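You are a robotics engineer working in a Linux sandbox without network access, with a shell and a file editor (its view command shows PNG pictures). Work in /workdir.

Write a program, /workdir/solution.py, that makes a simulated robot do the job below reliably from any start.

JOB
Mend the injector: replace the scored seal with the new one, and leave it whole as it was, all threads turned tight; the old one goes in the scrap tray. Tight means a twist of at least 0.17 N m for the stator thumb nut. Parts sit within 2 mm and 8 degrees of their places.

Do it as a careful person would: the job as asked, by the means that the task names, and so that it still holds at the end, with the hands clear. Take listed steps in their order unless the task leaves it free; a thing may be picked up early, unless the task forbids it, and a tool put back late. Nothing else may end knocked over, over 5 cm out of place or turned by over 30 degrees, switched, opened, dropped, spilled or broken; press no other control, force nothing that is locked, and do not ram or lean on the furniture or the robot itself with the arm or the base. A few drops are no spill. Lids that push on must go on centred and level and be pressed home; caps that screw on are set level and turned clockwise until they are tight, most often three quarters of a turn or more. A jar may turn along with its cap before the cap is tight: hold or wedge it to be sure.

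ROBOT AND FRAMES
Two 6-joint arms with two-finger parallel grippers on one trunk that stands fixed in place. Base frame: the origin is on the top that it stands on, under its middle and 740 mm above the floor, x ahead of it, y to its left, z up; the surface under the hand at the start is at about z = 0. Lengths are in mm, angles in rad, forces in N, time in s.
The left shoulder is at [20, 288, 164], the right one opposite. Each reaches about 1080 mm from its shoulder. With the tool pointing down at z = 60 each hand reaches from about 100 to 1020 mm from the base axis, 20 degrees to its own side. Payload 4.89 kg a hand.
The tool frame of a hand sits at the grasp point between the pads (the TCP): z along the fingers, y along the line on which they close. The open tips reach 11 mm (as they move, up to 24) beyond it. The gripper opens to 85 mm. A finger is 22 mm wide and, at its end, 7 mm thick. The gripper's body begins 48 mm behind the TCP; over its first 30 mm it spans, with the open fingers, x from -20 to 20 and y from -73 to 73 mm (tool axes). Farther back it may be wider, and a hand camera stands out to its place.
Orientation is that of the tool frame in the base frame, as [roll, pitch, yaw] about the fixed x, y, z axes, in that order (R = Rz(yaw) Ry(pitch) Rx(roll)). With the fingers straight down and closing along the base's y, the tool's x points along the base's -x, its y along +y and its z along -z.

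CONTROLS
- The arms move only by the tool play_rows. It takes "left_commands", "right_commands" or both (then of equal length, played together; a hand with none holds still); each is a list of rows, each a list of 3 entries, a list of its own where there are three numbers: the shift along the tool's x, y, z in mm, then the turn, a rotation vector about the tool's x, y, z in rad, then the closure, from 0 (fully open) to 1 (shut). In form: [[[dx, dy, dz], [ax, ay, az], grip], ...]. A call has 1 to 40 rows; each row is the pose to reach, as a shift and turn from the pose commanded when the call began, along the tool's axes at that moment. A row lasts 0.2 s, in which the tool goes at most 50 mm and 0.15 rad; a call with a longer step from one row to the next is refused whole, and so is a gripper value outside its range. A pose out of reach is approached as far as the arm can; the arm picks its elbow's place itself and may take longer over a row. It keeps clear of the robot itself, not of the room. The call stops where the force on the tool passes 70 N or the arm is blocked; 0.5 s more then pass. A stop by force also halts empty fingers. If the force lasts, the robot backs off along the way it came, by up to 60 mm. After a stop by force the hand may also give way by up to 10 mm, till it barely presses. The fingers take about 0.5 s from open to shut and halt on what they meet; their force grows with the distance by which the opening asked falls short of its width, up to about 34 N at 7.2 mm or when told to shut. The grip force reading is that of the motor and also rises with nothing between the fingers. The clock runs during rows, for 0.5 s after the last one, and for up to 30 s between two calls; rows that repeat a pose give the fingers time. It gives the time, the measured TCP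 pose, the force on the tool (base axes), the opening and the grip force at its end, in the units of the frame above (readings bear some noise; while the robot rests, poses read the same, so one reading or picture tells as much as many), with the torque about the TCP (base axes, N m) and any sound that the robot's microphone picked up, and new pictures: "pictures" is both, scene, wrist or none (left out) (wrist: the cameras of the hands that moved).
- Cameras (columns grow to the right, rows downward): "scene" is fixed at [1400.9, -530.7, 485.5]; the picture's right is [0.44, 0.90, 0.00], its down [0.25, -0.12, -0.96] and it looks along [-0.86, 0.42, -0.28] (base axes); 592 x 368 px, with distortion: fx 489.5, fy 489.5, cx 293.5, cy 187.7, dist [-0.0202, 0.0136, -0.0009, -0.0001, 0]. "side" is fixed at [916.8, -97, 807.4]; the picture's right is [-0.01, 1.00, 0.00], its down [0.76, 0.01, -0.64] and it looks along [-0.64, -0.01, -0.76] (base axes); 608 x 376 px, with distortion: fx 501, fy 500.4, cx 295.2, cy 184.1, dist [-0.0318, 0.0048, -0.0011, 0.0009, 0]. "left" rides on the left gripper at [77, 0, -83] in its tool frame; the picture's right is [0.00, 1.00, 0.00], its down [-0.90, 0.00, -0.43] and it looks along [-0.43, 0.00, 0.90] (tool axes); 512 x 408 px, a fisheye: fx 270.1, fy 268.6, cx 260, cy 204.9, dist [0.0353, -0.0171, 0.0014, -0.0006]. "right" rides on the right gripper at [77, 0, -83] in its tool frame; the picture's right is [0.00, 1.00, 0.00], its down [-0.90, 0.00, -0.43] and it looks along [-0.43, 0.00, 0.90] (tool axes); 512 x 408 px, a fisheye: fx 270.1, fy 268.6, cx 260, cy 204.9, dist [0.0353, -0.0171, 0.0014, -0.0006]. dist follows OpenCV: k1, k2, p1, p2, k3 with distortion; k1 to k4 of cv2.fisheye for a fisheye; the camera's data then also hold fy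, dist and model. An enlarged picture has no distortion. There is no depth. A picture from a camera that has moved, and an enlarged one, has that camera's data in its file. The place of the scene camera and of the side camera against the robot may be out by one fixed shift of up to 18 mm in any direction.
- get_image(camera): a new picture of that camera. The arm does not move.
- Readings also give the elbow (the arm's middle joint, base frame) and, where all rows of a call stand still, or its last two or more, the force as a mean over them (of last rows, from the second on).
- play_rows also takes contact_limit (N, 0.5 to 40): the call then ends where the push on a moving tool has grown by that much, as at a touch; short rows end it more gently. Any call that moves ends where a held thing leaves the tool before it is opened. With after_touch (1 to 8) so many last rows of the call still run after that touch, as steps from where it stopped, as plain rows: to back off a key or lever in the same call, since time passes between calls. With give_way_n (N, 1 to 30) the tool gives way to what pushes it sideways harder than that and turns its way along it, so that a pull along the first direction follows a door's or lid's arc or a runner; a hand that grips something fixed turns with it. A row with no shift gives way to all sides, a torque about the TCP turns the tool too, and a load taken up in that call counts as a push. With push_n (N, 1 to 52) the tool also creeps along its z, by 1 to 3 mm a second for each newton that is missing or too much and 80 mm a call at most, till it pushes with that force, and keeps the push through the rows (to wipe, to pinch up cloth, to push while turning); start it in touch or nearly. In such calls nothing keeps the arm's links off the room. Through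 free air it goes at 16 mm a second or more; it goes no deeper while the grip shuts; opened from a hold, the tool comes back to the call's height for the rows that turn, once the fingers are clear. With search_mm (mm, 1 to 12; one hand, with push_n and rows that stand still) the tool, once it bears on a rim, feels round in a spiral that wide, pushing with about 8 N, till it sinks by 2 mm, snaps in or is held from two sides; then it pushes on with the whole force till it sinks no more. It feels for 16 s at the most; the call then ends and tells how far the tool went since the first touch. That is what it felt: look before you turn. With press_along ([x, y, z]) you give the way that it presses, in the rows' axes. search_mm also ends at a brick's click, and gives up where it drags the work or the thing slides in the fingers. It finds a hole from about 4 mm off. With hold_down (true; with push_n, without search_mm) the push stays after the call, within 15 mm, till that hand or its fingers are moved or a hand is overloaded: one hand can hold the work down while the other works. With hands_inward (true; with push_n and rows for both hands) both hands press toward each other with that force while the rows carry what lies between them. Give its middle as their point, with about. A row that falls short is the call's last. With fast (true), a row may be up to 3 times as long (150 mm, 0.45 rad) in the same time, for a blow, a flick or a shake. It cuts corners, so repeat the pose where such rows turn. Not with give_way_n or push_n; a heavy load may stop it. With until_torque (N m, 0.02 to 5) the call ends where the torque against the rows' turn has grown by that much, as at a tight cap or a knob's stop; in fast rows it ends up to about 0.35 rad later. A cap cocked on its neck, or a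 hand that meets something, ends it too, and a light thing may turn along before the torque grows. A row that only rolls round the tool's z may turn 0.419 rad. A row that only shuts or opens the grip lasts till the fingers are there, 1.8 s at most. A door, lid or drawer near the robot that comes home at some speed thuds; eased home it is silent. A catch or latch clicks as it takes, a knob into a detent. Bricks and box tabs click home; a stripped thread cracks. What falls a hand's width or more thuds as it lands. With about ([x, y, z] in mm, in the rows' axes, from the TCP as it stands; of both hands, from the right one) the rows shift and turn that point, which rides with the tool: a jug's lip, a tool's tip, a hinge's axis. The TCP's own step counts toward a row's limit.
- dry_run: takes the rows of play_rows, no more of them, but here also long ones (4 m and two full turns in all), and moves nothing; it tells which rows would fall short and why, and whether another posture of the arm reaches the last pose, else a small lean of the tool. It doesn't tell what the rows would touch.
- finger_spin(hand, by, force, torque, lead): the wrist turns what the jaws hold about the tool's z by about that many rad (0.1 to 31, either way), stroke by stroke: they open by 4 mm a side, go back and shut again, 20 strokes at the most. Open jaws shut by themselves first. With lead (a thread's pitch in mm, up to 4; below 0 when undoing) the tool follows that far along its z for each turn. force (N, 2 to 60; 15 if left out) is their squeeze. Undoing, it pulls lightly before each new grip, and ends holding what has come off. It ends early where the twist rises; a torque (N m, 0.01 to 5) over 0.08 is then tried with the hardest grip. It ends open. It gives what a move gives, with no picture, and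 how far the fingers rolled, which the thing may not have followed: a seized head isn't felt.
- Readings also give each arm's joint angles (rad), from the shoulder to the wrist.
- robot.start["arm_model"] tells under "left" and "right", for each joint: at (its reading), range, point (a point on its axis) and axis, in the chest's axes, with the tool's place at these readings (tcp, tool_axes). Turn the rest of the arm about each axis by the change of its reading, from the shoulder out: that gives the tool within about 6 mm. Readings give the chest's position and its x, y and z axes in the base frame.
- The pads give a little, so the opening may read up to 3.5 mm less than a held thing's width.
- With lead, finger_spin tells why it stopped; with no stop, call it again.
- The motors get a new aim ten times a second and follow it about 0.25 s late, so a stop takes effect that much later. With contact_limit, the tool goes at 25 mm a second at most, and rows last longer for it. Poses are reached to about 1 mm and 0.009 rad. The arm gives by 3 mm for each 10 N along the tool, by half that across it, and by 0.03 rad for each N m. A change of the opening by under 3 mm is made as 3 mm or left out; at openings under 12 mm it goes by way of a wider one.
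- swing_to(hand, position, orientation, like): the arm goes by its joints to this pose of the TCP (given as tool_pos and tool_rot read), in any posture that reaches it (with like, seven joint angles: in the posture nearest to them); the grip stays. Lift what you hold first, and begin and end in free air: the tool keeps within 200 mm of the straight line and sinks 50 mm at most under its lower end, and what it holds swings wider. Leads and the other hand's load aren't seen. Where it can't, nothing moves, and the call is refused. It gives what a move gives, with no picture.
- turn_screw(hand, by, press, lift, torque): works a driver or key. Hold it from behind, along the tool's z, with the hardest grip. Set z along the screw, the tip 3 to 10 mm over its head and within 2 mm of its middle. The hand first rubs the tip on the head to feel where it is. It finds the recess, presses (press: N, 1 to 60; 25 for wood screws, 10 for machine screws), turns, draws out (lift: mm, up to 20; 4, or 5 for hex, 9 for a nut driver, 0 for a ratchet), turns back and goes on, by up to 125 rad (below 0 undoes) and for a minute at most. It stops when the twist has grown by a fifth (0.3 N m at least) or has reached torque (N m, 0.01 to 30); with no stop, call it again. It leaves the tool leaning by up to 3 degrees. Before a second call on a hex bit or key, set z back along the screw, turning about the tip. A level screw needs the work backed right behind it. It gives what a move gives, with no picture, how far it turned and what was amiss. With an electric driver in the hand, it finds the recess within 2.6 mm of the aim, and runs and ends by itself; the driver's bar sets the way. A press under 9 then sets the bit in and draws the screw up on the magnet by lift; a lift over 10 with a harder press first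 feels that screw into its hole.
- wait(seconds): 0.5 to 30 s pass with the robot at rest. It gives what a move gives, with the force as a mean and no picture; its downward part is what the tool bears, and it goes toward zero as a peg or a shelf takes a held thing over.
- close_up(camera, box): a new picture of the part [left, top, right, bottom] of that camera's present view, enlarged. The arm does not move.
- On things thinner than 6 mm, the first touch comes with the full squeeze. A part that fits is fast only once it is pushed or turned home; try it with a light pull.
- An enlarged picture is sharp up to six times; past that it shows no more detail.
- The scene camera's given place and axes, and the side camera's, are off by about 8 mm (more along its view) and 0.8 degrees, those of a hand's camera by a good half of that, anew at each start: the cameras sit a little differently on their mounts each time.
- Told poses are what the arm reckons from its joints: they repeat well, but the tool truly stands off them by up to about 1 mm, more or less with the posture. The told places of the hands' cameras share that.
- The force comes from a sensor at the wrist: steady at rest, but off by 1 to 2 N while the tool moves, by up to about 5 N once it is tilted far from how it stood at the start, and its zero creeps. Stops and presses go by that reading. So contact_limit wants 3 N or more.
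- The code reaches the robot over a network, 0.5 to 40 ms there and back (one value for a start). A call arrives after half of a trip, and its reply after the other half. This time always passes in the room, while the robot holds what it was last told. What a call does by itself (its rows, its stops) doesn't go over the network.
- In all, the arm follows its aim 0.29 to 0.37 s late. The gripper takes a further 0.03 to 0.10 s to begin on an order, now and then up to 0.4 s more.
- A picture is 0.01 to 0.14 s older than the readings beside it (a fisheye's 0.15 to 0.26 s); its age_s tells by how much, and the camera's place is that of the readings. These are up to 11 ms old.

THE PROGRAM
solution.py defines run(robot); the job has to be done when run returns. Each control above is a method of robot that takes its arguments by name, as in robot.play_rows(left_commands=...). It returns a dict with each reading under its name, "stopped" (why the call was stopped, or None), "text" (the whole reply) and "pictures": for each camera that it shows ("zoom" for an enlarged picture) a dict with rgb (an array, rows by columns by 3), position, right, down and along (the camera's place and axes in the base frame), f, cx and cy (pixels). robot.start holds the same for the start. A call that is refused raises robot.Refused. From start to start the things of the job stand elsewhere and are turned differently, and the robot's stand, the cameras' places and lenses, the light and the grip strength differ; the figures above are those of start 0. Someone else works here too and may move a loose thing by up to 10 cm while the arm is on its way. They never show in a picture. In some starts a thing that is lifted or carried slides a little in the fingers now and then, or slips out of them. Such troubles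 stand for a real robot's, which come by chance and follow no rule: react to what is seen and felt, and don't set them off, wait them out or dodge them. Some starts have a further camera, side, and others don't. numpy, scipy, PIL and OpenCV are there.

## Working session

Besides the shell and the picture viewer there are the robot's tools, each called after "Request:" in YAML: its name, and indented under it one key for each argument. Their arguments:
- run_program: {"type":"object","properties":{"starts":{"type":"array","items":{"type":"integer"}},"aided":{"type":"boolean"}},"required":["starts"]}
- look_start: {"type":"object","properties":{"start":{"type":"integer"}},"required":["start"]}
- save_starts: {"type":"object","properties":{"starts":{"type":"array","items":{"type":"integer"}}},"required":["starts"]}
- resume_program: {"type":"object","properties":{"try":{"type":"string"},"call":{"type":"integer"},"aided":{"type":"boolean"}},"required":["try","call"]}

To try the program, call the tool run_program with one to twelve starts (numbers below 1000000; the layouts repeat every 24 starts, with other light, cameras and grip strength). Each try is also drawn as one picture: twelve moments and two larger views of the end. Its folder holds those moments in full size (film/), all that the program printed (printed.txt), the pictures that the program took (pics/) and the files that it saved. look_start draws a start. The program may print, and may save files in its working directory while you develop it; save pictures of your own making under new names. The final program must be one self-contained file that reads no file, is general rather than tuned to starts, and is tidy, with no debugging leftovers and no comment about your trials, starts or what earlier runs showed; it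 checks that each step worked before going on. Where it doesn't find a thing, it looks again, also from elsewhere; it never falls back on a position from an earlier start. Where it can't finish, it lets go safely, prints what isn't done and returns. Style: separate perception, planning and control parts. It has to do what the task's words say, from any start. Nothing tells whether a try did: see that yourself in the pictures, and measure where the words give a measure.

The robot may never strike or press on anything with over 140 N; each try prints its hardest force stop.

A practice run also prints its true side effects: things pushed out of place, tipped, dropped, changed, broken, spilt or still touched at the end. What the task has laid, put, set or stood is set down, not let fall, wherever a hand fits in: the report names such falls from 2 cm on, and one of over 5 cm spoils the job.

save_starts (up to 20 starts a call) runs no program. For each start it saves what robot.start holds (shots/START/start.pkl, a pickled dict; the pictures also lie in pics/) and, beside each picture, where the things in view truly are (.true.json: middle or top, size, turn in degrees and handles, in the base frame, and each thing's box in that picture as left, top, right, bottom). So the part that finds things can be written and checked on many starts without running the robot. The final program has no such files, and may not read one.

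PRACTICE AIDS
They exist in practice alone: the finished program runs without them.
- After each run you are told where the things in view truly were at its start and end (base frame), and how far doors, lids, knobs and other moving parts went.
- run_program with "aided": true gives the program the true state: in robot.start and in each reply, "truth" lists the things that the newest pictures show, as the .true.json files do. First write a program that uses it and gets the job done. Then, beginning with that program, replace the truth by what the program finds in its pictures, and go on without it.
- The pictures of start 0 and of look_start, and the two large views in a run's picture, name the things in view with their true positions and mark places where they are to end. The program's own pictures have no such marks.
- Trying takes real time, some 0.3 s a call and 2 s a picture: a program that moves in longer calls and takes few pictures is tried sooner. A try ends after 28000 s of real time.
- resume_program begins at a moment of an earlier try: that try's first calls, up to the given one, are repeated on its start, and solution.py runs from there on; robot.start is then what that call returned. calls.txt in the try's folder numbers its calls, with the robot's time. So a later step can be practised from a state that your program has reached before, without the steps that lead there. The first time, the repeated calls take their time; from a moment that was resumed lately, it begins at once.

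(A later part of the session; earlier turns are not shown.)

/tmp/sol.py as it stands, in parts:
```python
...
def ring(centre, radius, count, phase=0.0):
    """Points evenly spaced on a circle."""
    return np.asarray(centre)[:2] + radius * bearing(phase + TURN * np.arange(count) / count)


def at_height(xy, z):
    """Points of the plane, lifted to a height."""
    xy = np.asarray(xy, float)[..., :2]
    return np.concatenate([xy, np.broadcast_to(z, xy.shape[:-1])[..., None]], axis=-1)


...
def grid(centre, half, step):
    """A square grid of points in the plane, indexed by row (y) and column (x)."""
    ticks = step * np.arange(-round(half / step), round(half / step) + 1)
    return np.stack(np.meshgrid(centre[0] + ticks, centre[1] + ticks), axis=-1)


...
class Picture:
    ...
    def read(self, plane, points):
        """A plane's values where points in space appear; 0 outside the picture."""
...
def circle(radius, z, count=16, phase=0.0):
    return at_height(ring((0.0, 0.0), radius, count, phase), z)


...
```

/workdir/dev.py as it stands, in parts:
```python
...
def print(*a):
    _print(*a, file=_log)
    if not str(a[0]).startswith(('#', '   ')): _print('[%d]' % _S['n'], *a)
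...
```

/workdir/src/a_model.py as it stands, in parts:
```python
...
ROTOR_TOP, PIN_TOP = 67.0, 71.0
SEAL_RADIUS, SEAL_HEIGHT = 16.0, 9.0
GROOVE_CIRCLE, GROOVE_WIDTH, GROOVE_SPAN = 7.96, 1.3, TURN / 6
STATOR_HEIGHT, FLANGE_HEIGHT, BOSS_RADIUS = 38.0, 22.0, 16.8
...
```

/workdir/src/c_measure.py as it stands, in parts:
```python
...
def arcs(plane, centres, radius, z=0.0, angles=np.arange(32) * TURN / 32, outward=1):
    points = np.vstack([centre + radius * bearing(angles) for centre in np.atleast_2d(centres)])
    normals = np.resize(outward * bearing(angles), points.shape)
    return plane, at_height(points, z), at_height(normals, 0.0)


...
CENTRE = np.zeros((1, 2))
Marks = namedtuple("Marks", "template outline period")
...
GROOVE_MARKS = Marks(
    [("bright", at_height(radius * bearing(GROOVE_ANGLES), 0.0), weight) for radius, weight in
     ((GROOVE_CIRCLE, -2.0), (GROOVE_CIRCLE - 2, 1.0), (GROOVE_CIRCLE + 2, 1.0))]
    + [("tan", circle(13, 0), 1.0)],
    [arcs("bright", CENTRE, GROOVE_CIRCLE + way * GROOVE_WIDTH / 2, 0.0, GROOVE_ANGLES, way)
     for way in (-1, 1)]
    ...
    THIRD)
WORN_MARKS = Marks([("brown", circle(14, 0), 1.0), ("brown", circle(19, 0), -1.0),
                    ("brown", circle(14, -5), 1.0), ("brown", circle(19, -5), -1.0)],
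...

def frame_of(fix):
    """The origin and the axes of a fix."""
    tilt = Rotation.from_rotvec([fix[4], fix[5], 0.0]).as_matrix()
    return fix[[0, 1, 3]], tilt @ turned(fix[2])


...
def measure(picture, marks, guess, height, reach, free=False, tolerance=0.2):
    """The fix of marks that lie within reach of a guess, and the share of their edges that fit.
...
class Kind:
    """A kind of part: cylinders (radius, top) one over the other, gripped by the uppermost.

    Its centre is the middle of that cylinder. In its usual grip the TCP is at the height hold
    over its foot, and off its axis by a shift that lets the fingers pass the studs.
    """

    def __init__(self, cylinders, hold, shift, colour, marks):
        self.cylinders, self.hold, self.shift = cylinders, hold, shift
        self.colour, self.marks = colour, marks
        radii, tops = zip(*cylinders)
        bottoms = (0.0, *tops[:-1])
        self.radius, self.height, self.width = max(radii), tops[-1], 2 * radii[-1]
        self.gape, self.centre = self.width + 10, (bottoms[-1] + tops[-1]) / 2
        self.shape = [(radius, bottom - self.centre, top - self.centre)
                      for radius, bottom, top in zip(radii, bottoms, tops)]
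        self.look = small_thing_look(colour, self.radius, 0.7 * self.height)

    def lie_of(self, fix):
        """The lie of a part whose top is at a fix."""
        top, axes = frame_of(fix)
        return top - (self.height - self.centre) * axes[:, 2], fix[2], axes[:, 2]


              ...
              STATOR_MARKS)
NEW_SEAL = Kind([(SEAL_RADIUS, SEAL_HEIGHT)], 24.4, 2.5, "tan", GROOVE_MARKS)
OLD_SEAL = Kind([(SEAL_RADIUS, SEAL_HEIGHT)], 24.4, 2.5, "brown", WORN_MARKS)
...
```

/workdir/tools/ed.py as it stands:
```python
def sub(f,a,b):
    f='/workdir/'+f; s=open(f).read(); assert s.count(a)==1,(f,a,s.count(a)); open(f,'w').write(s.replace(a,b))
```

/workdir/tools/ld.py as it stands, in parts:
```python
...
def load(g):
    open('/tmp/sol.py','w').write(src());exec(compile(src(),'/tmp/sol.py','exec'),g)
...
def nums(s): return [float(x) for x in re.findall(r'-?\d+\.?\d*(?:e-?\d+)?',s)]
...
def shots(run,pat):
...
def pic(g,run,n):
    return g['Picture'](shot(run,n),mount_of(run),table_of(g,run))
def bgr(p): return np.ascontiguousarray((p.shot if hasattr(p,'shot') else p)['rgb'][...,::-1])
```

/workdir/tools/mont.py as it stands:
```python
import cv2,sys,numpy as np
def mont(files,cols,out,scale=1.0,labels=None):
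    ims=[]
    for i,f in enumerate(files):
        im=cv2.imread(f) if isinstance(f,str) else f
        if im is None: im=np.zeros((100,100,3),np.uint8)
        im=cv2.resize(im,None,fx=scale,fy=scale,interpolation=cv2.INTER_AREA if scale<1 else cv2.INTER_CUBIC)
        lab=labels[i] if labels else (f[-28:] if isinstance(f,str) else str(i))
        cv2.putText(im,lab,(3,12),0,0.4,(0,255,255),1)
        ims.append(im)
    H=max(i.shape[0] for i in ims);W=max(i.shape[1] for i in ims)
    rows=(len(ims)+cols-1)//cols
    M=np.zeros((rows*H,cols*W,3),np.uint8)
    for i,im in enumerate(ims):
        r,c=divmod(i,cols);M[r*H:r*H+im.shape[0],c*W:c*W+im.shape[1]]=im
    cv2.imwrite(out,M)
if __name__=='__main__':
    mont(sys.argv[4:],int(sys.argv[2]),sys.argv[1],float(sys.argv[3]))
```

```bash
cd /workdir && tools/lg 019_start26 158 172 230; echo; tools/lg 019_start30 182 246 200 | grep -v "move<travel"
```

```text
#158 372 l move<settle<close_on<pick<fit_new_seal [158.8, -245.3, 65.6] -90 F [-0.2, 0.0, 0.4] Tz 0.0 w 42.1 0.0
#159 373 l move<settle<close_on<pick<fit_new_seal [157.6, -245.8, 65.6] -90 F [-0.3, -0.1, 0.5] Tz 0.0 w 42.1 0.1
#160 376 l feel<close_on<pick<fit_new_seal [157.4, -245.7, 23.5] -90 F [-0.2, -0.1, -0.2] Tz 0.0 w 42.1 0.0
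#161 377 l jaws<close_on<pick<fit_new_seal [157.5, -245.5, 24.3] -90 F [-0.4, -0.1, 0.8] Tz 0.01 w 32.1 32.8
#162 379 l move<withdraw<pick<fit_new_seal [157.6, -245.5, 179.9] -90 F [0.0, -0.1, -0.6] Tz -0.02 w 32.1 33.0
#164 383 l move<travel<look_at<sight_injector<fit_new_seal [214.7, -128.2, 179.9] -178 F [0.1, -0.2, -0.3] Tz -0.01 w 32.1 32.8
#165 close_up close_view<look_at<sight_injector<fit_new_seal
   measure BODY_MARKS guess [ 169.76 -128.68    4.74] 0.0 -> [ 169.27 -128.67    4.74    0.  ] [0. 0.] fit 0.90
#167 385 l move<travel<mate<fit_new_seal [166.5, -128.9, 179.7] -178 F [-0.2, -0.3, -0.4] Tz -0.02 w 32.1 33.2
#168 386 l move<mate<fit_new_seal [166.6, -129.1, 141.8] -178 F [-0.4, 0.0, 0.0] Tz 0.01 w 32.1 33.0
#169 close_up close_view<check_grip<mate<fit_new_seal
   measure GROOVE_MARKS guess [ 169.14 -129.03   -1.54] 126.5 -> [ 165.46 -129.03   -1.55  126.23] [-4. -5.] fit 0.93
   measure GROOVE_MARKS guess [ 169.14 -129.03   -1.54] 126.5 -> [ 165.25 -129.05   -1.54  126.5 ] [0. 0.] fit 0.96
Trying again: the new seal has slid in the fingers.
#170 388 l strain<let_go<recover [166.6, -129.1, 141.9] -178 F [-0.2, -0.2, 0.1] Tz 0.01 w 32.1 33.1
#171 390 l feel<let_go<recover [166.7, -129.0, 179.8] -178 F [-0.2, 0.3, -0.7] Tz -0.02 w 32.1 33.1

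#184 close_up close_view<look_at<sight<pick<fit_stator
   measure STATOR_MARKS guess [340.21   0.18   2.3 ] 38.0 -> [339.72  -0.75   2.3   38.  ] [0. 0.] fit 1.00
#187 405 l move<settle<close_on<pick<fit_stator [337.9, -2.0, 66.4] -138 F [0.4, -0.3, 0.9] Tz 0.02 w 44.8 0.1
#188 407 l feel<close_on<pick<fit_stator [337.7, -1.9, 47.8] -138 F [0.0, 0.3, 0.8] Tz 0.01 w 44.8 0.2
#189 408 l jaws<close_on<pick<fit_stator [337.7, -1.9, 47.8] -138 F [0.2, 0.2, 0.7] Tz 0.01 w 24.1 0.0
Trying again: the stator isn't between the fingers.
#190 409 l strain<let_go<recover [337.7, -1.9, 47.8] -138 F [0.1, 0.1, 0.6] Tz 0.01 w 24.1 0.1
#191 415 l feel<let_go<recover [337.9, -2.2, 180.3] -138 F [-0.3, 0.0, 0.2] Tz -0.01 w 24.1 0.0
#194 close_up close_view<look_at<sight_injector<retrieve<recover
   measure BODY_MARKS guess [124.08 -81.05   2.33] 0.0 -> [123.77 -81.49   2.33   0.  ] [0. 0.] fit 0.94
#197 close_up close_view<look_at<views_around<stator_lie<examine<locate<retrieve<recover
   measure STATOR_MARKS guess [339.72  -0.75   2.3 ] 38.0 -> [320.22  -3.27   1.39 113.92] [303. 347.] fit 0.09
   measure STATOR_MARKS guess [339.72  -0.75   2.3 ] 57.6 -> [308.01  56.95   2.39  34.05] [-54. 116.] fit 0.39
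   measure STATOR_MARKS guess [339.72  -0.75   2.3 ] 77.2 -> [329.19  20.85   3.15 104.04] [-215.  -88.] fit 0.24
   measure STATOR_MARKS guess [339.72  -0.75   2.3 ] 96.8 -> [329.18  21.8    3.16 102.03] [-235.  -51.] fit 0.22
   measure STATOR_MARKS guess [339.72  -0.75   2.3 ] 116.4 -> [300.35   1.76   1.86 128.87] [-229. -109.] fit 0.18
   measure STATOR_MARKS guess [339.72  -0.75   2.3 ] 136.0 -> [313.78 -21.32   1.37 148.85] [-228. -100.] fit 0.10
#201 close_up close_view<look_at<views_around<stator_lie<examine<locate<retrieve<recover
   measure STATOR_MARKS guess [339.72  -0.75   2.3 ] 38.0 -> [310.94  40.11   1.31  79.72] [-370. -159.] fit 0.07
   measure STATOR_MARKS guess [339.72  -0.75   2.3 ] 57.6 -> [293.36  40.14   2.32 107.89] [ 434. -231.] fit 0.19
   measure STATOR_MARKS guess [339.72  -0.75   2.3 ] 77.2 -> [293.21  40.21   2.3  108.71] [ 470. -212.] fit 0.19
   measure STATOR_MARKS guess [339.72  -0.75   2.3 ] 96.8 -> [294.98  42.92   1.59 106.34] [331. 164.] fit 0.21
   measure STATOR_MARKS guess [339.72  -0.75   2.3 ] 116.4 -> [293.16  45.55   1.76 132.36] [245. 509.] fit 0.16
   measure STATOR_MARKS guess [339.72  -0.75   2.3 ] 136.0 -> [291.82  45.21   1.71 163.59] [ 401. -634.] fit 0.17
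#205 close_up close_view<look_at<views_around<stator_lie<examine<locate<retrieve<recover
   measure STATOR_MARKS guess [339.72  -0.75   2.3 ] 38.0 -> [359.81  31.35   1.12 140.04] [735. 184.] fit 0.11
   measure STATOR_MARKS guess [339.72  -0.75   2.3 ] 57.6 -> [357.68  38.88   3.08  99.53] [555. 444.] fit 0.20
   measure STATOR_MARKS guess [339.72  -0.75   2.3 ] 77.2 -> [364.74  39.47   2.06  91.82] [-128. -218.] fit 0.15
   measure STATOR_MARKS guess [339.72  -0.75   2.3 ] 96.8 -> [332.65  31.41   3.35  94.06] [ 132. -104.] fit 0.19
   measure STATOR_MARKS guess [339.72  -0.75   2.3 ] 116.4 -> [350.15  33.64   2.85 128.2 ] [-178. -229.] fit 0.19
   measure STATOR_MARKS guess [339.72  -0.75   2.3 ] 136.0 -> [359.76  32.98   2.95 145.64] [-154. -163.] fit 0.16
#208 close_up close_view<look_at<views_around<stator_lie<examine<locate<retrieve<recover
   measure STATOR_MARKS guess [123.77 -81.49   2.3 ] 38.0 -> [119.54 -55.39   2.91  87.75] [-131. -364.] fit 0.15
   measure STATOR_MARKS guess [123.77 -81.49   2.3 ] 57.6 -> [119.   -55.18   2.92  86.59] [-102. -359.] fit 0.14
   measure STATOR_MARKS guess [123.77 -81.49   2.3 ] 77.2 -> [136.34 -84.15   1.54  67.18] [-26.  62.] fit 0.11
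   measure STATOR_MARKS guess [123.77 -81.49   2.3 ] 96.8 -> [162.96 -52.47   2.17 140.24] [-323.  879.] fit 0.06
   measure STATOR_MARKS guess [123.77 -81.49   2.3 ] 116.4 -> [165.41 -78.48   1.81 123.49] [-84.  93.] fit 0.11
   measure STATOR_MARKS guess [123.77 -81.49   2.3 ] 136.0 -> [143.1  -76.22   3.   150.87] [-139. -119.] fit 0.14
#212 close_up close_view<look_at<views_around<stator_lie<examine<locate<retrieve<recover
   measure STATOR_MARKS guess [123.77 -81.49   2.3 ] 38.0 -> [157.37 -86.14   2.07  64.77] [230. 253.] fit 0.11
   measure STATOR_MARKS guess [123.77 -81.49   2.3 ] 57.6 -> [148.29 -38.17   1.48  59.87] [-407.  -37.] fit 0.16
   measure STATOR_MARKS guess [123.77 -81.49   2.3 ] 77.2 -> [114.84 -52.41   3.48 123.49] [-347. -944.] fit 0.14
   measure STATOR_MARKS guess [123.77 -81.49   2.3 ] 96.8 -> [152.44 -52.23   2.98 118.07] [ 154. -822.] fit 0.08
   measure STATOR_MARKS guess [123.77 -81.49   2.3 ] 116.4 -> [122.45 -36.54   2.35 156.91] [-490.  525.] fit 0.11
   measure STATOR_MARKS guess [123.77 -81.49   2.3 ] 136.0 -> [ 99.89 -42.47   2.93 138.06] [-278. -417.] fit 0.11
#216 close_up close_view<look_at<views_around<stator_lie<examine<locate<retrieve<recover
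   measure STATOR_MARKS guess [123.77 -81.49   2.3 ] 38.0 -> [143.98 -92.62   2.93  99.1 ] [-280.  267.] fit 0.15
   measure STATOR_MARKS guess [123.77 -81.49   2.3 ] 57.6 -> [144.61 -92.22   2.93  97.37] [-287.  256.] fit 0.13
   measure STATOR_MARKS guess [123.77 -81.49   2.3 ] 77.2 -> [  99.85 -108.58    3.18  142.27] [-428. -652.] fit 0.15
   measure STATOR_MARKS guess [123.77 -81.49   2.3 ] 96.8 -> [124.26 -98.51   1.18 121.87] [-488. -118.] fit 0.15
   measure STATOR_MARKS guess [123.77 -81.49   2.3 ] 116.4 -> [118.34 -96.16   2.24 103.22] [-182. -105.] fit 0.09
   measure STATOR_MARKS guess [123.77 -81.49   2.3 ] 136.0 -> [  86.08 -108.06    1.46  162.36] [  63. -790.] fit 0.10
#219 get_image wide_view<search<locate<retrieve<recover
#223 get_image wide_view<search<locate<retrieve<recover
#226 close_up close_view<look_at<views_around<stator_lie<examine<locate<retrieve<recover
   measure STATOR_MARKS guess [315.3  54.1   2.3] 38.0 -> [311.18  65.35   2.33  35.88] [-2. -3.] fit 0.96
#229 close_up close_view<look_at<sight<pick<fit_stator
   measure STATOR_MARKS guess [311.2   65.33   2.33] 38.0 -> [311.33  65.16   2.33  38.  ] [0. 0.] fit 1.00
#232 486 l move<settle<close_on<pick<fit_stator [309.7, 64.0, 66.2] 43 F [0.0, 0.2, 0.3] Tz 0.01 w 44.1 0.0
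#233 488 l move<settle<close_on<pick<fit_stator [309.7, 64.0, 66.3] 43 F [-0.1, 0.2, 0.5] Tz 0.01 w 44.1 0.1
#234 489 l move<settle<close_on<pick<fit_stator [309.8, 62.9, 66.2] 43 F [-0.2, 0.0, 0.4] Tz 0.02 w 44.1 0.1
#235 491 l feel<close_on<pick<fit_stator [309.0, 62.9, 48.1] 43 F [0.8, 0.2, 0.9] Tz 0.02 w 44.1 0.1
#236 492 l jaws<close_on<pick<fit_stator [308.8, 63.0, 48.1] 43 F [-0.4, 2.2, 1.9] Tz 0.01 w 33.9 37.3
#237 493 l move<withdraw<pick<fit_stator [308.7, 63.4, 180.3] 43 F [0.2, 0.0, -5.1] Tz 0.0 w 33.9 37.9
#240 close_up close_view<look_at<sight_injector<fit_stator
   measure BODY_MARKS guess [123.77 -81.49   2.33] 0.0 -> [124.54 -80.74   2.33   0.  ] [0. 0.] fit 0.81
#243 499 l move<mate<fit_stator [126.2, -79.9, 166.0] 43 F [0.2, -0.5, -4.5] Tz 0.01 w 33.9 37.5
#244 close_up close_view<check_grip<mate<fit_stator
   measure PORT_MARKS guess [124.39 -81.62   2.33] 155.9 -> [128.61 -77.59   2.33 155.83] [-2. -3.] fit 1.00
   measure PORT_MARKS guess [124.39 -81.62   2.33] 155.9 -> [128.65 -77.55   2.33 155.9 ] [0. 0.] fit 1.00
Trying again: the stator has slid in the fingers.
#245 500 l strain<let_go<recover [126.2, -79.9, 166.0] 43 F [0.0, -0.2, -4.4] Tz 0.01 w 33.9 37.6
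#246 502 l feel<let_go<recover [125.8, -79.7, 179.9] 43 F [0.3, -0.1, -5.1] Tz -0.02 w 33.9 37.6
```

```bash
cd /workdir && tools/lg 019_start32 158 256 215 | grep -v "move<travel<look"
```

```text
#158 371 l move<settle<close_on<pick<fit_new_seal [186.6, -295.9, 65.4] -101 F [0.0, -0.1, 0.9] Tz 0.01 w 42.0 0.0
#159 374 l feel<close_on<pick<fit_new_seal [186.7, -295.9, 23.9] -101 F [-0.4, 0.0, 0.7] Tz 0.01 w 42.0 0.0
#160 375 l jaws<close_on<pick<fit_new_seal [186.7, -295.8, 23.9] -101 F [-0.3, -0.2, 1.1] Tz 0.02 w 32.0 37.1
#161 377 l move<withdraw<pick<fit_new_seal [186.6, -295.6, 180.4] -101 F [-0.4, -0.2, 0.4] Tz -0.01 w 32.0 37.1
#164 close_up close_view<look_at<sight_injector<fit_new_seal
   measure BODY_MARKS guess [ 268.29 -105.06    4.87] 0.0 -> [ 268.39 -104.9     4.87    0.  ] [0. 0.] fit 0.95
#166 382 l move<travel<mate<fit_new_seal [265.7, -105.0, 179.3] -171 F [-0.2, 0.2, 0.7] Tz 0.01 w 32.0 36.7
#167 384 l move<mate<fit_new_seal [265.4, -104.9, 141.9] -171 F [-0.3, 0.3, 1.2] Tz 0.01 w 32.0 36.8
#168 close_up close_view<check_grip<mate<fit_new_seal
   measure GROOVE_MARKS guess [ 267.87 -104.49   -1.41] 127.0 -> [ 262.57 -105.49   -1.41  126.88] [-1. -8.] fit 1.00
   measure GROOVE_MARKS guess [ 267.87 -104.49   -1.41] 127.0 -> [ 262.46 -105.52   -1.4   127.  ] [0. 0.] fit 1.00
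Trying again: the new seal has slid in the fingers.
#169 386 l strain<let_go<recover [265.3, -104.8, 142.0] -171 F [-0.4, 0.1, 1.1] Tz 0.02 w 32.0 37.1
#170 388 l feel<let_go<recover [265.5, -105.0, 179.7] -171 F [-0.1, 0.4, 0.5] Tz -0.01 w 32.0 37.2
#172 391 l move<travel<lower<set_aside<let_go<recover [402.5, -179.4, 179.9] -163 F [-0.5, 0.1, 0.7] Tz 0.0 w 32.0 36.8
#173 close_up close_view<check_grip<lower<set_aside<let_go<recover
   measure GROOVE_MARKS guess [ 399.67 -180.39   -1.28] 165.0 -> [ 400.14 -180.25   -1.27  165.01] [10. -7.] fit 0.97
   measure GROOVE_MARKS guess [ 399.67 -180.39   -1.28] 165.0 -> [ 400.12 -180.23   -1.28  165.  ] [0. 0.] fit 0.97
#174 393 l move<lower<set_aside<let_go<recover [402.6, -179.5, 54.0] -163 F [0.1, 0.1, 1.4] Tz 0.0 w 22.0 0.0 stopped in row 6 (left hand): the held thing left the tool; the commanded pose is now the measured one
Trying again: the left hand didn't get there: stopped in row 6 (left hand): the held thing left the tool; the commanded pose is now the measured one.
#175 394 l strain<let_go<recover [402.6, -179.5, 54.1] -163 F [-0.2, 0.1, 1.1] Tz 0.0 w 22.0 0.2
#176 396 l jaws<release<let_go<recover [402.6, -179.5, 54.1] -163 F [-0.1, -0.1, 1.2] Tz 0.0 w 42.0 0.0
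#177 401 l feel<let_go<recover [402.1, -179.4, 179.9] -163 F [-0.3, 0.0, 0.6] Tz -0.02 w 42.0 0.1
#180 close_up close_view<look_at<sight_injector<retrieve<recover
   measure BODY_MARKS guess [ 268.39 -104.9     4.87] 0.0 -> [ 268.36 -104.89    4.87    0.  ] [0. 0.] fit 0.96
#183 close_up close_view<look_at<views_around<small_part_lie<examine<locate<retrieve<recover
#187 close_up close_view<look_at<views_around<small_part_lie<examine<locate<retrieve<recover
#191 close_up close_view<look_at<views_around<small_part_lie<examine<locate<retrieve<recover
   measure GROOVE_MARKS guess [ 397.09 -182.35   -1.28] 10.9 -> [ 397.55 -181.27   -1.07    9.67] [-19.  -5.] fit 1.00
#194 close_up close_view<look_at<sight<pick<fit_new_seal
   measure GROOVE_MARKS guess [ 397.72 -181.08   -1.07] 9.0 -> [ 397.73 -181.18   -1.07    9.  ] [0. 0.] fit 1.00
#196 421 l move<travel<close_on<pick<fit_new_seal [399.7, -180.0, 179.9] 29 F [-0.5, 0.1, 0.6] Tz 0.01 w 42.0 0.0
#197 423 l move<settle<close_on<pick<fit_new_seal [400.1, -179.8, 65.7] 29 F [-0.4, 0.0, 1.2] Tz 0.01 w 42.0 0.1
#198 426 l feel<close_on<pick<fit_new_seal [399.9, -179.4, 24.2] 29 F [-0.2, -0.2, 0.8] Tz 0.02 w 42.0 0.1
#199 427 l jaws<close_on<pick<fit_new_seal [399.9, -179.4, 24.1] 29 F [-0.3, 0.1, 1.0] Tz 0.01 w 32.0 36.9
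#200 429 l move<withdraw<pick<fit_new_seal [399.5, -179.3, 180.2] 29 F [-0.3, 0.0, 0.3] Tz 0.0 w 32.0 36.4
#203 close_up close_view<look_at<sight_injector<fit_new_seal
   measure BODY_MARKS guess [ 268.36 -104.89    4.87] 0.0 -> [ 268.35 -105.31    4.87    0.  ] [0. 0.] fit 0.92
#205 433 l move<travel<mate<fit_new_seal [270.8, -105.0, 179.9] 9 F [-0.9, -0.1, 0.5] Tz 0.0 w 32.0 36.5
#206 435 l move<mate<fit_new_seal [270.6, -104.8, 142.2] 9 F [-0.3, 0.0, 0.8] Tz 0.01 w 32.0 36.4
#207 close_up close_view<check_grip<mate<fit_new_seal
   measure GROOVE_MARKS guess [ 268.07 -105.21   -1.41] 127.1 -> [ 268.8  -104.89   -1.41  127.6 ] [-2.  6.] fit 0.92
   measure GROOVE_MARKS guess [ 268.07 -105.21   -1.41] 127.1 -> [ 268.4  -104.96   -1.41  127.1 ] [0. 0.] fit 0.92
#208 436 l move<settle<mate<fit_new_seal [270.6, -104.8, 142.3] 9 F [-0.4, 0.2, 0.7] Tz 0.01 w 32.0 36.9
#209 442 l feel<mate<fit_new_seal [270.7, -105.1, 93.4] 9 F [0.5, -0.1, 1.2] Tz -0.01 w 32.0 37.3 stopped in row 27 (left hand): the force on the tool changed by as much as was asked; the commanded pose now l
#210 444 l strain<press<fit_new_seal [270.7, -105.1, 93.4] 9 F [-0.8, 2.1, 8.6] Tz -0.02 w 32.0 37.1
#211 445 l strain<press<fit_new_seal [271.1, -105.0, 92.3] 9 F [-0.6, 3.2, 13.0] Tz -0.02 w 32.0 36.9
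#212 447 l strain<press<fit_new_seal [271.1, -105.0, 92.3] 9 F [-0.4, 4.2, 20.2] Tz -0.03 w 32.0 36.4
#213 449 l strain<press<fit_new_seal [271.1, -105.0, 92.3] 9 F [2.9, -0.7, 0.3] Tz -0.01 w 32.0 37.1
#214 450 l jaws<release<fit_new_seal [269.8, -104.7, 92.5] 9 F [0.1, 0.0, 0.9] Tz 0.0 w 41.6 0.0
#215 452 l move<withdraw<fit_new_seal [270.0, -104.8, 180.0] 9 F [0.0, -0.2, 0.4] Tz 0.0 w 41.6 0.0
#218 455 l move<look_at<is_home<fit_new_seal [267.9, -105.3, 155.4] 9 F [-0.2, 0.0, 0.9] Tz 0.02 w 41.6 0.0
#219 close_up close_view<look_at<is_home<fit_new_seal
   measure GROOVE_MARKS guess [ 268.35 -105.31    4.87] 76.0 -> [ 269.12 -105.14    4.87   78.22] [-14.  84.] fit 1.00
#221 456 l move<travel<press_seal<fit_new_seal [268.1, -105.5, 179.9] 9 F [-0.2, 0.1, 0.5] Tz -0.01 w 3.6 0.0
#222 458 l move<settle<press_seal<fit_new_seal [268.0, -105.7, 142.6] 9 F [-0.6, 0.0, 1.1] Tz 0.02 w 3.6 0.0
#223 459 l move<settle<press_seal<fit_new_seal [268.0, -105.6, 142.7] 9 F [-0.7, -0.1, 1.3] Tz 0.02 w 3.6 0.1
#224 464 l feel<press_seal<fit_new_seal [267.9, -105.2, 100.6] 9 F [0.1, 0.0, 1.7] Tz 0.01 w 0.0 32.2 stopped in row 23 (left hand): the force on the tool changed by as much as was asked; the commanded pose now l
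#225 466 l strain<press<press_seal<fit_new_seal [267.8, -105.3, 100.7] 9 F [-0.3, 0.1, 0.6] Tz 0.01 w 2.9 0.0 stopped in row 2 (left hand): the held thing left the tool; the commanded pose is now the measured one
Trying again: stopped in row 2 (left hand): the held thing left the tool; the commanded pose is now the measured one.
#226 467 l strain<let_go<recover [267.8, -105.5, 100.7] 9 F [0.0, 0.0, 0.9] Tz 0.0 w 2.9 0.1
#227 471 l feel<let_go<recover [267.7, -105.2, 180.5] 9 F [-0.3, 0.1, 0.7] Tz -0.01 w 2.9 0.1
#229 472 l move<travel<press_seal<fit_new_seal [268.7, -105.6, 180.2] 9 F [-0.3, 0.0, 0.5] Tz 0.0 w 2.9 0.2
#230 474 l move<settle<press_seal<fit_new_seal [268.5, -105.5, 141.9] 9 F [-0.3, 0.2, 1.3] Tz 0.02 w 2.9 0.0
#231 479 l feel<press_seal<fit_new_seal [268.5, -105.5, 100.7] 9 F [-0.3, 0.3, 1.3] Tz 0.01 w 2.9 0.5 stopped in row 23 (left hand): the force on the tool changed by as much as was asked; the commanded pose now l
#232 480 l strain<press<press_seal<fit_new_seal [268.5, -106.0, 99.8] 9 F [-0.6, 1.6, 6.3] Tz 0.04 w 2.0 0.1
#233 482 l strain<press<press_seal<fit_new_seal [268.5, -105.9, 99.2] 9 F [-1.4, 1.5, 11.9] Tz 0.0 w 0.0 32.2
#234 484 l strain<press<press_seal<fit_new_seal [268.5, -105.9, 99.1] 9 F [-2.4, 3.4, 19.4] Tz 0.0 w 0.0 32.0
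#235 486 l strain<press<press_seal<fit_new_seal [268.4, -105.8, 99.0] 9 F [-1.7, 1.2, 25.3] Tz 0.0 w 0.0 31.8
#236 487 l strain<press<press_seal<fit_new_seal [268.4, -105.8, 98.9] 9 F [-2.7, 3.1, 32.4] Tz 0.0 w 0.0 31.9
#237 489 l strain<press<press_seal<fit_new_seal [268.4, -105.8, 98.9] 9 F [-4.0, 4.6, 39.6] Tz 0.02 w 0.0 31.8
#238 490 l strain<press<press_seal<fit_new_seal [268.4, -105.8, 98.8] 9 F [-2.4, 5.8, 46.2] Tz 0.02 w 0.0 31.6
#239 495 l strain<press<press_seal<fit_new_seal [267.3, -104.5, 99.4] 9 F [-0.3, 0.0, 3.8] Tz 0.0 w 0.0 32.0
#240 496 l move<withdraw<press_seal<fit_new_seal [266.8, -104.1, 133.1] 9 F [-0.5, -0.1, 0.5] Tz 0.0 w 4.0 0.1 stopped in row 3 (left hand): the held thing left the tool; the commanded pose is now the measured one
Trying again: the left hand didn't get there: stopped in row 3 (left hand): the held thing left the tool; the commanded pose is now the measured one.
#241 497 l strain<let_go<recover [266.8, -104.2, 133.4] 9 F [-0.2, -0.1, 0.4] Tz 0.0 w 4.0 0.1
#242 500 l feel<let_go<recover [266.9, -104.0, 179.8] 9 F [-0.1, -0.4, 0.8] Tz 0.0 w 4.0 0.1
#244 501 l move<travel<press_seal<fit_new_seal [269.0, -104.7, 179.8] 9 F [-0.3, -0.1, 0.6] Tz 0.01 w 4.0 0.0
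#245 503 l move<settle<press_seal<fit_new_seal [268.4, -105.0, 142.2] 9 F [0.1, -0.2, 0.9] Tz 0.01 w 4.0 0.0
#246 508 l feel<press_seal<fit_new_seal [268.5, -105.1, 99.9] 9 F [-0.8, 2.2, 4.1] Tz 0.02 w 3.6 2.0 stopped in row 23 (left hand): the force on the tool changed by as much as was asked; the commanded pose now l
#247 510 l strain<press<press_seal<fit_new_seal [268.6, -105.4, 99.4] 9 F [-1.5, 2.3, 8.0] Tz 0.02 w 0.0 31.6
#248 512 l strain<press<press_seal<fit_new_seal [268.5, -105.2, 99.2] 9 F [-1.7, 3.0, 13.1] Tz 0.03 w 0.0 31.4
#249 513 l strain<press<press_seal<fit_new_seal [268.5, -105.2, 99.1] 9 F [-3.4, 4.7, 20.7] Tz 0.03 w 0.0 31.9
#250 515 l strain<press<press_seal<fit_new_seal [268.4, -105.1, 99.0] 9 F [-2.3, 2.7, 26.4] Tz 0.01 w 0.0 31.7
#251 517 l strain<press<press_seal<fit_new_seal [268.5, -105.3, 98.9] 9 F [-3.3, 3.9, 34.1] Tz 0.01 w 0.0 31.7
#252 518 l strain<press<press_seal<fit_new_seal [268.4, -105.2, 98.9] 9 F [-2.7, 2.3, 39.9] Tz 0.02 w 0.0 32.1
#253 520 l strain<press<press_seal<fit_new_seal [268.4, -105.1, 98.8] 9 F [-3.7, 3.8, 47.1] Tz 0.02 w 0.0 32.3
#254 524 l strain<press<press_seal<fit_new_seal [267.2, -103.5, 99.4] 9 F [0.4, -1.2, 3.1] Tz 0.02 w 0.0 31.3
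#255 525 l move<withdraw<press_seal<fit_new_seal [267.0, -102.9, 132.9] 9 F [-0.4, 0.3, 0.4] Tz -0.01 w 4.0 0.1 stopped in row 3 (left hand): the held thing left the tool; the commanded pose is now the measured one
Trying again: the left hand didn't get there: stopped in row 3 (left hand): the held thing left the tool; the commanded pose is now the measured one.
#256 526 l strain<let_go<recover [267.0, -102.9, 132.9] 9 F [-0.2, 0.1, 0.1] Tz 0.0 w 4.0 0.0
```

```bash
cd /workdir && tools/lg 019_start26 354 360 400; tools/lg 019_start30 163 181 200 | grep -v "move<travel";  grep -h "WORN\|BORE" runs/019_start*/log.txt | head -40
```

```text
#354 close_up close_view<check_grip<lower<set_aside<let_go<stand_clear
   measure GROOVE_MARKS guess [ 160.4  -259.62   -1.65] 165.1 -> [ 160.9  -260.     -1.64  164.85] [ -7. -13.] fit 0.96
   measure GROOVE_MARKS guess [ 160.4  -259.62   -1.65] 165.1 -> [ 160.69 -259.99   -1.64  165.1 ] [0. 0.] fit 0.93
#355 626 l move<lower<set_aside<let_go<stand_clear [163.0, -260.3, 54.1] 176 F [-0.6, 0.4, -0.3] Tz 0.01 w 32.1 32.7
#356 630 l feel<lower<set_aside<let_go<stand_clear [162.8, -260.1, 24.3] 176 F [-0.4, -0.3, 0.8] Tz 0.01 w 32.1 33.0 stopped in row 18 (left hand): the force on the tool changed by as much as was asked; the commanded pose now l
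#357 631 l jaws<release<lower<set_aside<let_go<stand_clear [162.8, -260.1, 24.2] 176 F [-0.5, 0.0, 0.0] Tz 0.0 w 42.1 0.0
#358 633 l move<withdraw<lower<set_aside<let_go<stand_clear [162.7, -260.2, 180.0] 176 F [-0.3, 0.1, -0.3] Tz -0.02 w 42.1 0.1
#359 634 l move<stand_clear [163.0, -260.5, 231.5] 176 F [0.0, 0.6, -0.2] Tz -0.01 w 42.1 0.0
The hand isn't clear: the left hand didn't get there: it fell short.
real 814 cpu 22
#164 close_up close_view<look_at<sight_injector<fit_new_seal
   measure BODY_MARKS guess [123.93 -81.08   2.33] 0.0 -> [124.08 -81.05   2.33   0.  ] [0. 0.] fit 0.95
#167 377 l move<mate<fit_new_seal [122.3, -82.6, 141.5] -136 F [0.1, 0.1, 0.5] Tz 0.03 w 31.8 36.9
#168 close_up close_view<check_grip<mate<fit_new_seal
   measure GROOVE_MARKS guess [124.08 -80.9   -1.85] 126.5 -> [124.26 -80.96  -1.86 126.11] [1. 4.] fit 0.92
   measure GROOVE_MARKS guess [124.08 -80.9   -1.85] 126.5 -> [124.02 -81.18  -1.86 126.49] [0. 0.] fit 0.92
#169 378 l move<settle<mate<fit_new_seal [122.3, -82.5, 141.6] -136 F [0.5, 0.2, 0.6] Tz 0.03 w 31.8 36.7
#170 384 l feel<mate<fit_new_seal [122.2, -83.0, 93.8] -136 F [0.1, 0.0, 0.9] Tz 0.01 w 31.8 36.8 stopped in row 27 (left hand): the force on the tool changed by as much as was asked; the commanded po
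#171 386 l strain<press<fit_new_seal [122.2, -82.8, 93.7] -136 F [-0.7, -1.1, 7.7] Tz 0.0 w 31.8 36.9
#172 387 l strain<press<fit_new_seal [122.2, -82.9, 93.4] -136 F [-1.3, 0.7, 14.4] Tz 0.02 w 31.8 36.5
#173 389 l strain<press<fit_new_seal [122.1, -82.9, 91.0] -136 F [-2.0, 4.3, 18.0] Tz 0.05 w 31.8 36.8
#174 390 l strain<press<fit_new_seal [122.1, -82.9, 91.0] -136 F [-2.4, 2.1, 23.2] Tz 0.06 w 31.8 36.8
#175 393 l strain<press<fit_new_seal [122.1, -82.8, 91.0] -136 F [0.2, -4.6, 0.1] Tz -0.02 w 31.8 36.5
#176 394 l jaws<release<fit_new_seal [122.1, -82.8, 91.0] -136 F [0.1, -0.2, 0.5] Tz 0.02 w 42.0 0.0
#177 396 l move<withdraw<fit_new_seal [122.4, -81.7, 179.9] -136 F [0.3, 0.1, -0.1] Tz -0.01 w 42.0 0.1
#180 398 l move<look_at<is_home<fit_new_seal [124.2, -81.0, 154.8] -136 F [0.1, -0.1, 0.4] Tz 0.03 w 42.0 0.2
#181 close_up close_view<look_at<is_home<fit_new_seal
   measure GROOVE_MARKS guess [124.08 -81.05   2.33] 76.0 -> [124.36 -81.22   2.33  75.73] [-3.  2.] fit 0.93
   measure BORE_MARKS guess [ 240.09 -260.15    4.7 ] 167.3 -> [ 239.73 -260.09    4.7   166.79] [-12.  11.] fit 1.00
   measure BORE_MARKS guess [ 240.09 -260.15    4.7 ] 167.3 -> [ 239.82 -260.47    4.7   167.3 ] [0. 0.] fit 1.00
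   measure BORE_MARKS guess [  19.4  -219.34    4.45] 167.4 -> [  19.23 -218.17    4.45  165.9 ] [-9. -6.] fit 1.00
   measure BORE_MARKS guess [  19.4  -219.34    4.45] 167.4 -> [  19.12 -219.36    4.45  167.4 ] [0. 0.] fit 1.00
   measure BORE_MARKS guess [180.7  -20.71   4.62] 167.1 -> [180.46 -18.55   4.62 166.22] [  1. -16.] fit 1.00
   measure BORE_MARKS guess [180.7  -20.71   4.62] 167.1 -> [180.47 -19.27   4.62 167.1 ] [0. 0.] fit 1.00
   measure WORN_MARKS guess [152.2   88.3    4.78] 163.9 -> [152.56  92.3    4.78 152.85] [ 221. -365.] fit 0.31
   measure BORE_MARKS guess [240.4   20.82   2.44] 167.8 -> [240.44  21.97   2.44 166.84] [-16.  -9.] fit 1.00
   measure BORE_MARKS guess [240.4   20.82   2.44] 167.8 -> [240.57  21.18   2.44 167.8 ] [0. 0.] fit 1.00
   measure BORE_MARKS guess [281.01 -80.17   2.26] 167.5 -> [281.   -78.68   2.26 166.9 ] [-22.  -7.] fit 1.00
   measure BORE_MARKS guess [281.01 -80.17   2.26] 167.5 -> [281.04 -79.17   2.26 167.5 ] [0. 0.] fit 1.00
   measure BORE_MARKS guess [220.  100.2   2.2] 167.6 -> [220.15 100.97   2.2  166.93] [-8. -2.] fit 1.00
   measure BORE_MARKS guess [220.  100.2   2.2] 167.6 -> [220.15 100.41   2.2  167.6 ] [0. 0.] fit 1.00
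   measure WORN_MARKS guess [ 282.91 -235.75    2.82] 164.1 -> [ 285.9  -236.84    2.82  159.66] [ 72. 222.] fit 0.34
   measure BORE_MARKS guess [400.2  -59.5    4.76] 167.3 -> [400.   -59.23   4.76 166.41] [-17.  -6.] fit 1.00
   measure BORE_MARKS guess [400.2  -59.5    4.76] 167.3 -> [400.19 -59.85   4.76 167.3 ] [0. 0.] fit 1.00
   measure BORE_MARKS guess [ 319.88 -240.25    4.83] 167.8 -> [ 319.68 -239.59    4.83  166.41] [-15.  -9.] fit 1.00
   measure BORE_MARKS guess [ 319.88 -240.25    4.83] 167.8 -> [ 319.99 -240.57    4.83  167.8 ] [0. 0.] fit 0.92
   measure BORE_MARKS guess [ 140.   -140.7     4.68] 167.6 -> [ 139.87 -140.34    4.68  166.39] [-20.  -6.] fit 1.00
   measure BORE_MARKS guess [ 140.   -140.7     4.68] 167.6 -> [ 139.98 -141.19    4.68  167.6 ] [0. 0.] fit 0.94
   measure WORN_MARKS guess [218.94 105.67   4.97] 164.3 -> [219.28 106.44   4.97 163.15] [ 41. -19.] fit 0.03
   measure BORE_MARKS guess [300.06  18.84   0.63] 167.3 -> [299.57  18.78   0.63 167.19] [  3. -10.] fit 1.00
   measure BORE_MARKS guess [300.06  18.84   0.63] 167.3 -> [299.64  18.83   0.63 167.3 ] [0. 0.] fit 1.00
   measure BORE_MARKS guess [240.43 -60.08   0.68] 167.7 -> [239.62 -60.46   0.68 166.62] [  1. -11.] fit 1.00
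   measure BORE_MARKS guess [240.43 -60.08   0.68] 167.7 -> [240.38 -60.03   0.68 167.7 ] [0. 0.] fit 1.00
   measure BORE_MARKS guess [280.44 139.34   0.9 ] 167.5 -> [280.02 138.89   0.9  166.54] [13. -3.] fit 1.00
   measure BORE_MARKS guess [280.44 139.34   0.9 ] 167.5 -> [280.6  139.38   0.9  167.5 ] [0. 0.] fit 1.00
   measure WORN_MARKS guess [  44.56 -136.74    1.11] 163.7 -> [  44.17 -137.15    1.11  153.23] [-170.  591.] fit 0.34
```

```bash
cd /workdir && cat > /tmp/v.py <<'EOF'
import sys;sys.path.insert(0,'tools')
from ld import *;load(globals())
ims=[];ms=[]
for r in ['019_start26','019_start30','019_start32','019_start37']:
    for n,m in shots(r,'WORN'):
        p=pic(globals(),r,n); ims.append(bgr(p)); ms.append(cv2.cvtColor((p.planes['brown']*255).astype(np.uint8),8))
mont(ims+ms,4,'/tmp/m.png',0.6)
EOF
python3 /tmp/v.py; sed -n '355,362p' runs/019_start26/calls.txt | cut -c1-300
```

```text
355 626.0 s play_rows
356 630.1 s play_rows
357 631.2 s play_rows
358 633.2 s play_rows
359 634.5 s play_rows
```

View /tmp/m.png

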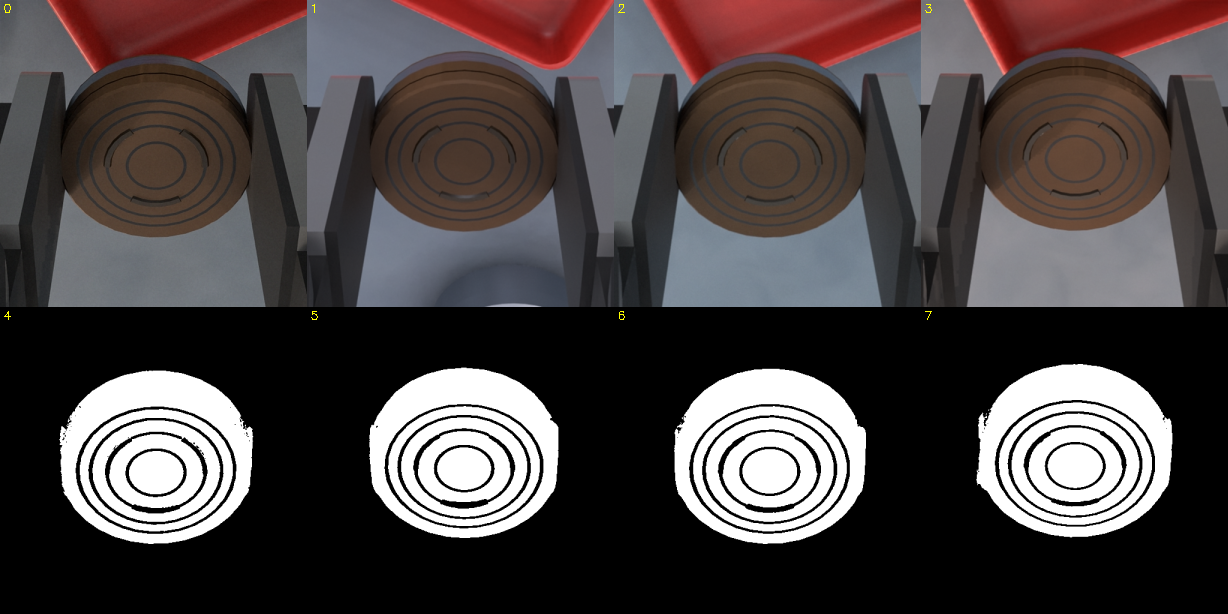

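```bash
cd /workdir && cat > /tmp/v.py <<'EOF'
import sys;sys.path.insert(0,'tools')
from ld import *;load(globals())
for r in ['019_start26','019_start30','019_start32','019_start37']:
    for n,m in shots(r,'WORN'):
        p=pic(globals(),r,n); g=nums(m[0]); c=np.array(g[:2]); z=g[3]
        R=np.arange(3,18,0.05)
        def prof(c,pl='brown'): return np.array([p.read(pl,at_height(ring(c,q,48),z)).mean() for q in R])
        best=max((np.abs(np.diff(prof(q)[:230])).sum(),tuple(q)) for q in grid(c,2,0.25).reshape(-1,2))
        v=prof(best[1]); print(r,c,best[1],R[1:][np.diff(v>0.5)!=0])
EOF
python3 /tmp/v.py
```

```text
019_start26 [152.2  88.3] (np.float64(152.45), np.float64(89.3)) [ 4.5   5.05  7.7   8.4  10.5  11.05 12.6  13.15 15.75]
019_start30 [ 282.91 -235.75] (np.float64(282.91), np.float64(-236.25)) [ 4.45  5.    7.65  8.3  10.45 10.95 12.55 13.05 15.6 ]
019_start32 [218.94 105.67] (np.float64(219.19), np.float64(106.92)) [ 4.55  5.05  7.7   8.45 10.55 11.05 12.65 13.2  15.8 ]
019_start37 [  44.56 -136.74] (np.float64(44.56), np.float64(-136.24)) [ 4.55  5.    7.7   8.35 10.55 11.   12.65 13.1  15.9 ]
```

```bash
cd /workdir && cat > /tmp/e3.py <<'EOF'
import sys,re; sys.path.insert(0,'tools')
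from ed import sub
sub('src/a_model.py','''SEAL_RADIUS, SEAL_HEIGHT = 16.0, 9.0
''','''SEAL_RADIUS, SEAL_HEIGHT, SEAL_BACKING = 16.0, 9.0, 3.0
SCORE_CIRCLES, SCORE_WIDTH = (4.8, 10.8, 12.85), 0.52
''')
s=open('src/c_measure.py').read()
a=s.index('WORN_MARKS = '); b=s.index('\n\ndef frame_of')
s=s[:a]+'''SCORE_MARKS = Marks(
    [("brown", circle(radius + shift, 0), weight) for radius in SCORE_CIRCLES
     for shift, weight in ((-1, 1.0), (0, -1.0), (1, 1.0))],
    [arcs("brown", CENTRE, radius + way * SCORE_WIDTH / 2, outward=way)
     for radius in SCORE_CIRCLES for way in (-1, 1)],
    0.0)
'''+s[b:]
s=s.replace('WORN_MARKS','SCORE_MARKS')
open('src/c_measure.py','w').write(s)
sub('src/c_measure.py','''    over its foot, and off its axis by a shift that lets the fingers pass the studs.
    """

    def __init__(self, cylinders, hold, shift, colour, marks):''','''    over its foot, and off its axis by a shift that lets the fingers pass the studs. Its shape
    is what has its colour: all that is above a backing.
    """

    def __init__(self, cylinders, hold, shift, colour, marks, backing=0.0):''')
sub('src/c_measure.py','''[(radius, bottom - self.centre, top - self.centre)''','''[(radius, max(bottom, backing) - self.centre, top - self.centre)''')
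sub('src/c_measure.py','"tan", GROOVE_MARKS)','"tan", GROOVE_MARKS, SEAL_BACKING)')
sub('src/c_measure.py','"brown", SCORE_MARKS)','"brown", SCORE_MARKS, SEAL_BACKING)')
EOF
python3 /tmp/e3.py; cat > /tmp/v.py <<'EOF'
import sys;sys.path.insert(0,'tools')
from ld import *;load(globals())
rng=np.random.default_rng(0)
for r in ['019_start26','019_start30','019_start32','019_start37']:
    for n,m in shots(r,'WORN'):
        p=pic(globals(),r,n); g=np.array(nums(m[0])[:4])
        for k in range(4):
            d=rng.uniform(-1,1,4)*[8,8,0,1.5*k]
            print(r,g,d[3].round(1),*measure(p,SCORE_MARKS,(g+d)[:3],(g+d)[3],12,free=True),*measure(p,SCORE_MARKS,(g+d)[:3],g[3],22))
EOF
python3 /tmp/v.py
```

```text
019_start26 [152.2   88.3    4.78 163.9 ] -0.0 [152.44  89.33   4.78 163.93  -0.    -0.01] 1.0 [152.46  89.35   4.78 163.9    0.     0.  ] 1.0
019_start26 [152.2   88.3    4.78 163.9 ] 0.7 [152.44  89.33   4.78 163.93  -0.01  -0.01] 1.0 [152.46  89.35   4.78 163.9    0.     0.  ] 1.0
019_start26 [152.2   88.3    4.78 163.9 ] -3.0 [152.44  89.33   4.78 163.93  -0.01  -0.01] 1.0 [152.46  89.35   4.78 163.9    0.     0.  ] 1.0
019_start26 [152.2   88.3    4.78 163.9 ] -2.9 [152.44  89.33   4.78 163.93  -0.01  -0.01] 1.0 [152.46  89.35   4.78 163.9    0.     0.  ] 1.0
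019_start30 [ 282.91 -235.75    2.82  164.1 ] -0.0 [ 282.96 -235.69    2.82  163.45   -0.     -0.  ] 1.0 [ 282.79 -236.22    2.82  164.1     0.      0.  ] 1.0
019_start30 [ 282.91 -235.75    2.82  164.1 ] 0.4 [ 282.96 -235.69    2.82  163.45   -0.     -0.  ] 1.0 [ 282.79 -236.22    2.82  164.1     0.      0.  ] 1.0
019_start30 [ 282.91 -235.75    2.82  164.1 ] 2.9 [ 282.95 -235.7     2.82  163.46   -0.     -0.  ] 1.0 [ 282.79 -236.22    2.82  164.1     0.      0.  ] 1.0
019_start30 [ 282.91 -235.75    2.82  164.1 ] -1.0 [ 282.95 -235.7     2.82  163.46   -0.     -0.  ] 1.0 [ 283.18 -238.4     2.82  164.1     0.      0.  ] 0.15104166666666666
019_start32 [218.94 105.67   4.97 164.3 ] -0.0 [219.19 106.51   4.97 164.65   0.     0.  ] 1.0 [219.26 106.79   4.97 164.3    0.     0.  ] 1.0
019_start32 [218.94 105.67   4.97 164.3 ] -0.4 [219.2  106.52   4.97 164.65   0.     0.  ] 1.0 [219.26 106.79   4.97 164.3    0.     0.  ] 1.0
019_start32 [218.94 105.67   4.97 164.3 ] -1.0 [219.19 106.51   4.97 164.65   0.     0.  ] 1.0 [219.26 106.79   4.97 164.3    0.     0.  ] 1.0
019_start32 [218.94 105.67   4.97 164.3 ] 1.1 [219.19 106.52   4.97 164.65   0.     0.  ] 1.0 [219.26 106.79   4.97 164.3    0.     0.  ] 1.0
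019_start37 [  44.56 -136.74    1.11  163.7 ] -0.0 [  44.67 -136.33    1.11  163.71    0.      0.  ] 1.0 [  44.67 -136.33    1.11  163.7     0.      0.  ] 1.0
019_start37 [  44.56 -136.74    1.11  163.7 ] -1.0 [  44.67 -136.33    1.11  163.71    0.      0.  ] 1.0 [  44.66 -136.33    1.11  163.7     0.      0.  ] 1.0
019_start37 [  44.56 -136.74    1.11  163.7 ] -2.7 [  44.67 -136.33    1.11  163.7     0.      0.  ] 1.0 [  49.38 -133.64    1.11  163.7     0.      0.  ] 0.09895833333333333
019_start37 [  44.56 -136.74    1.11  163.7 ] 0.7 [  44.66 -136.33    1.11  163.7     0.      0.  ] 1.0 [  44.66 -136.33    1.11  163.7     0.      0.  ] 1.0
```

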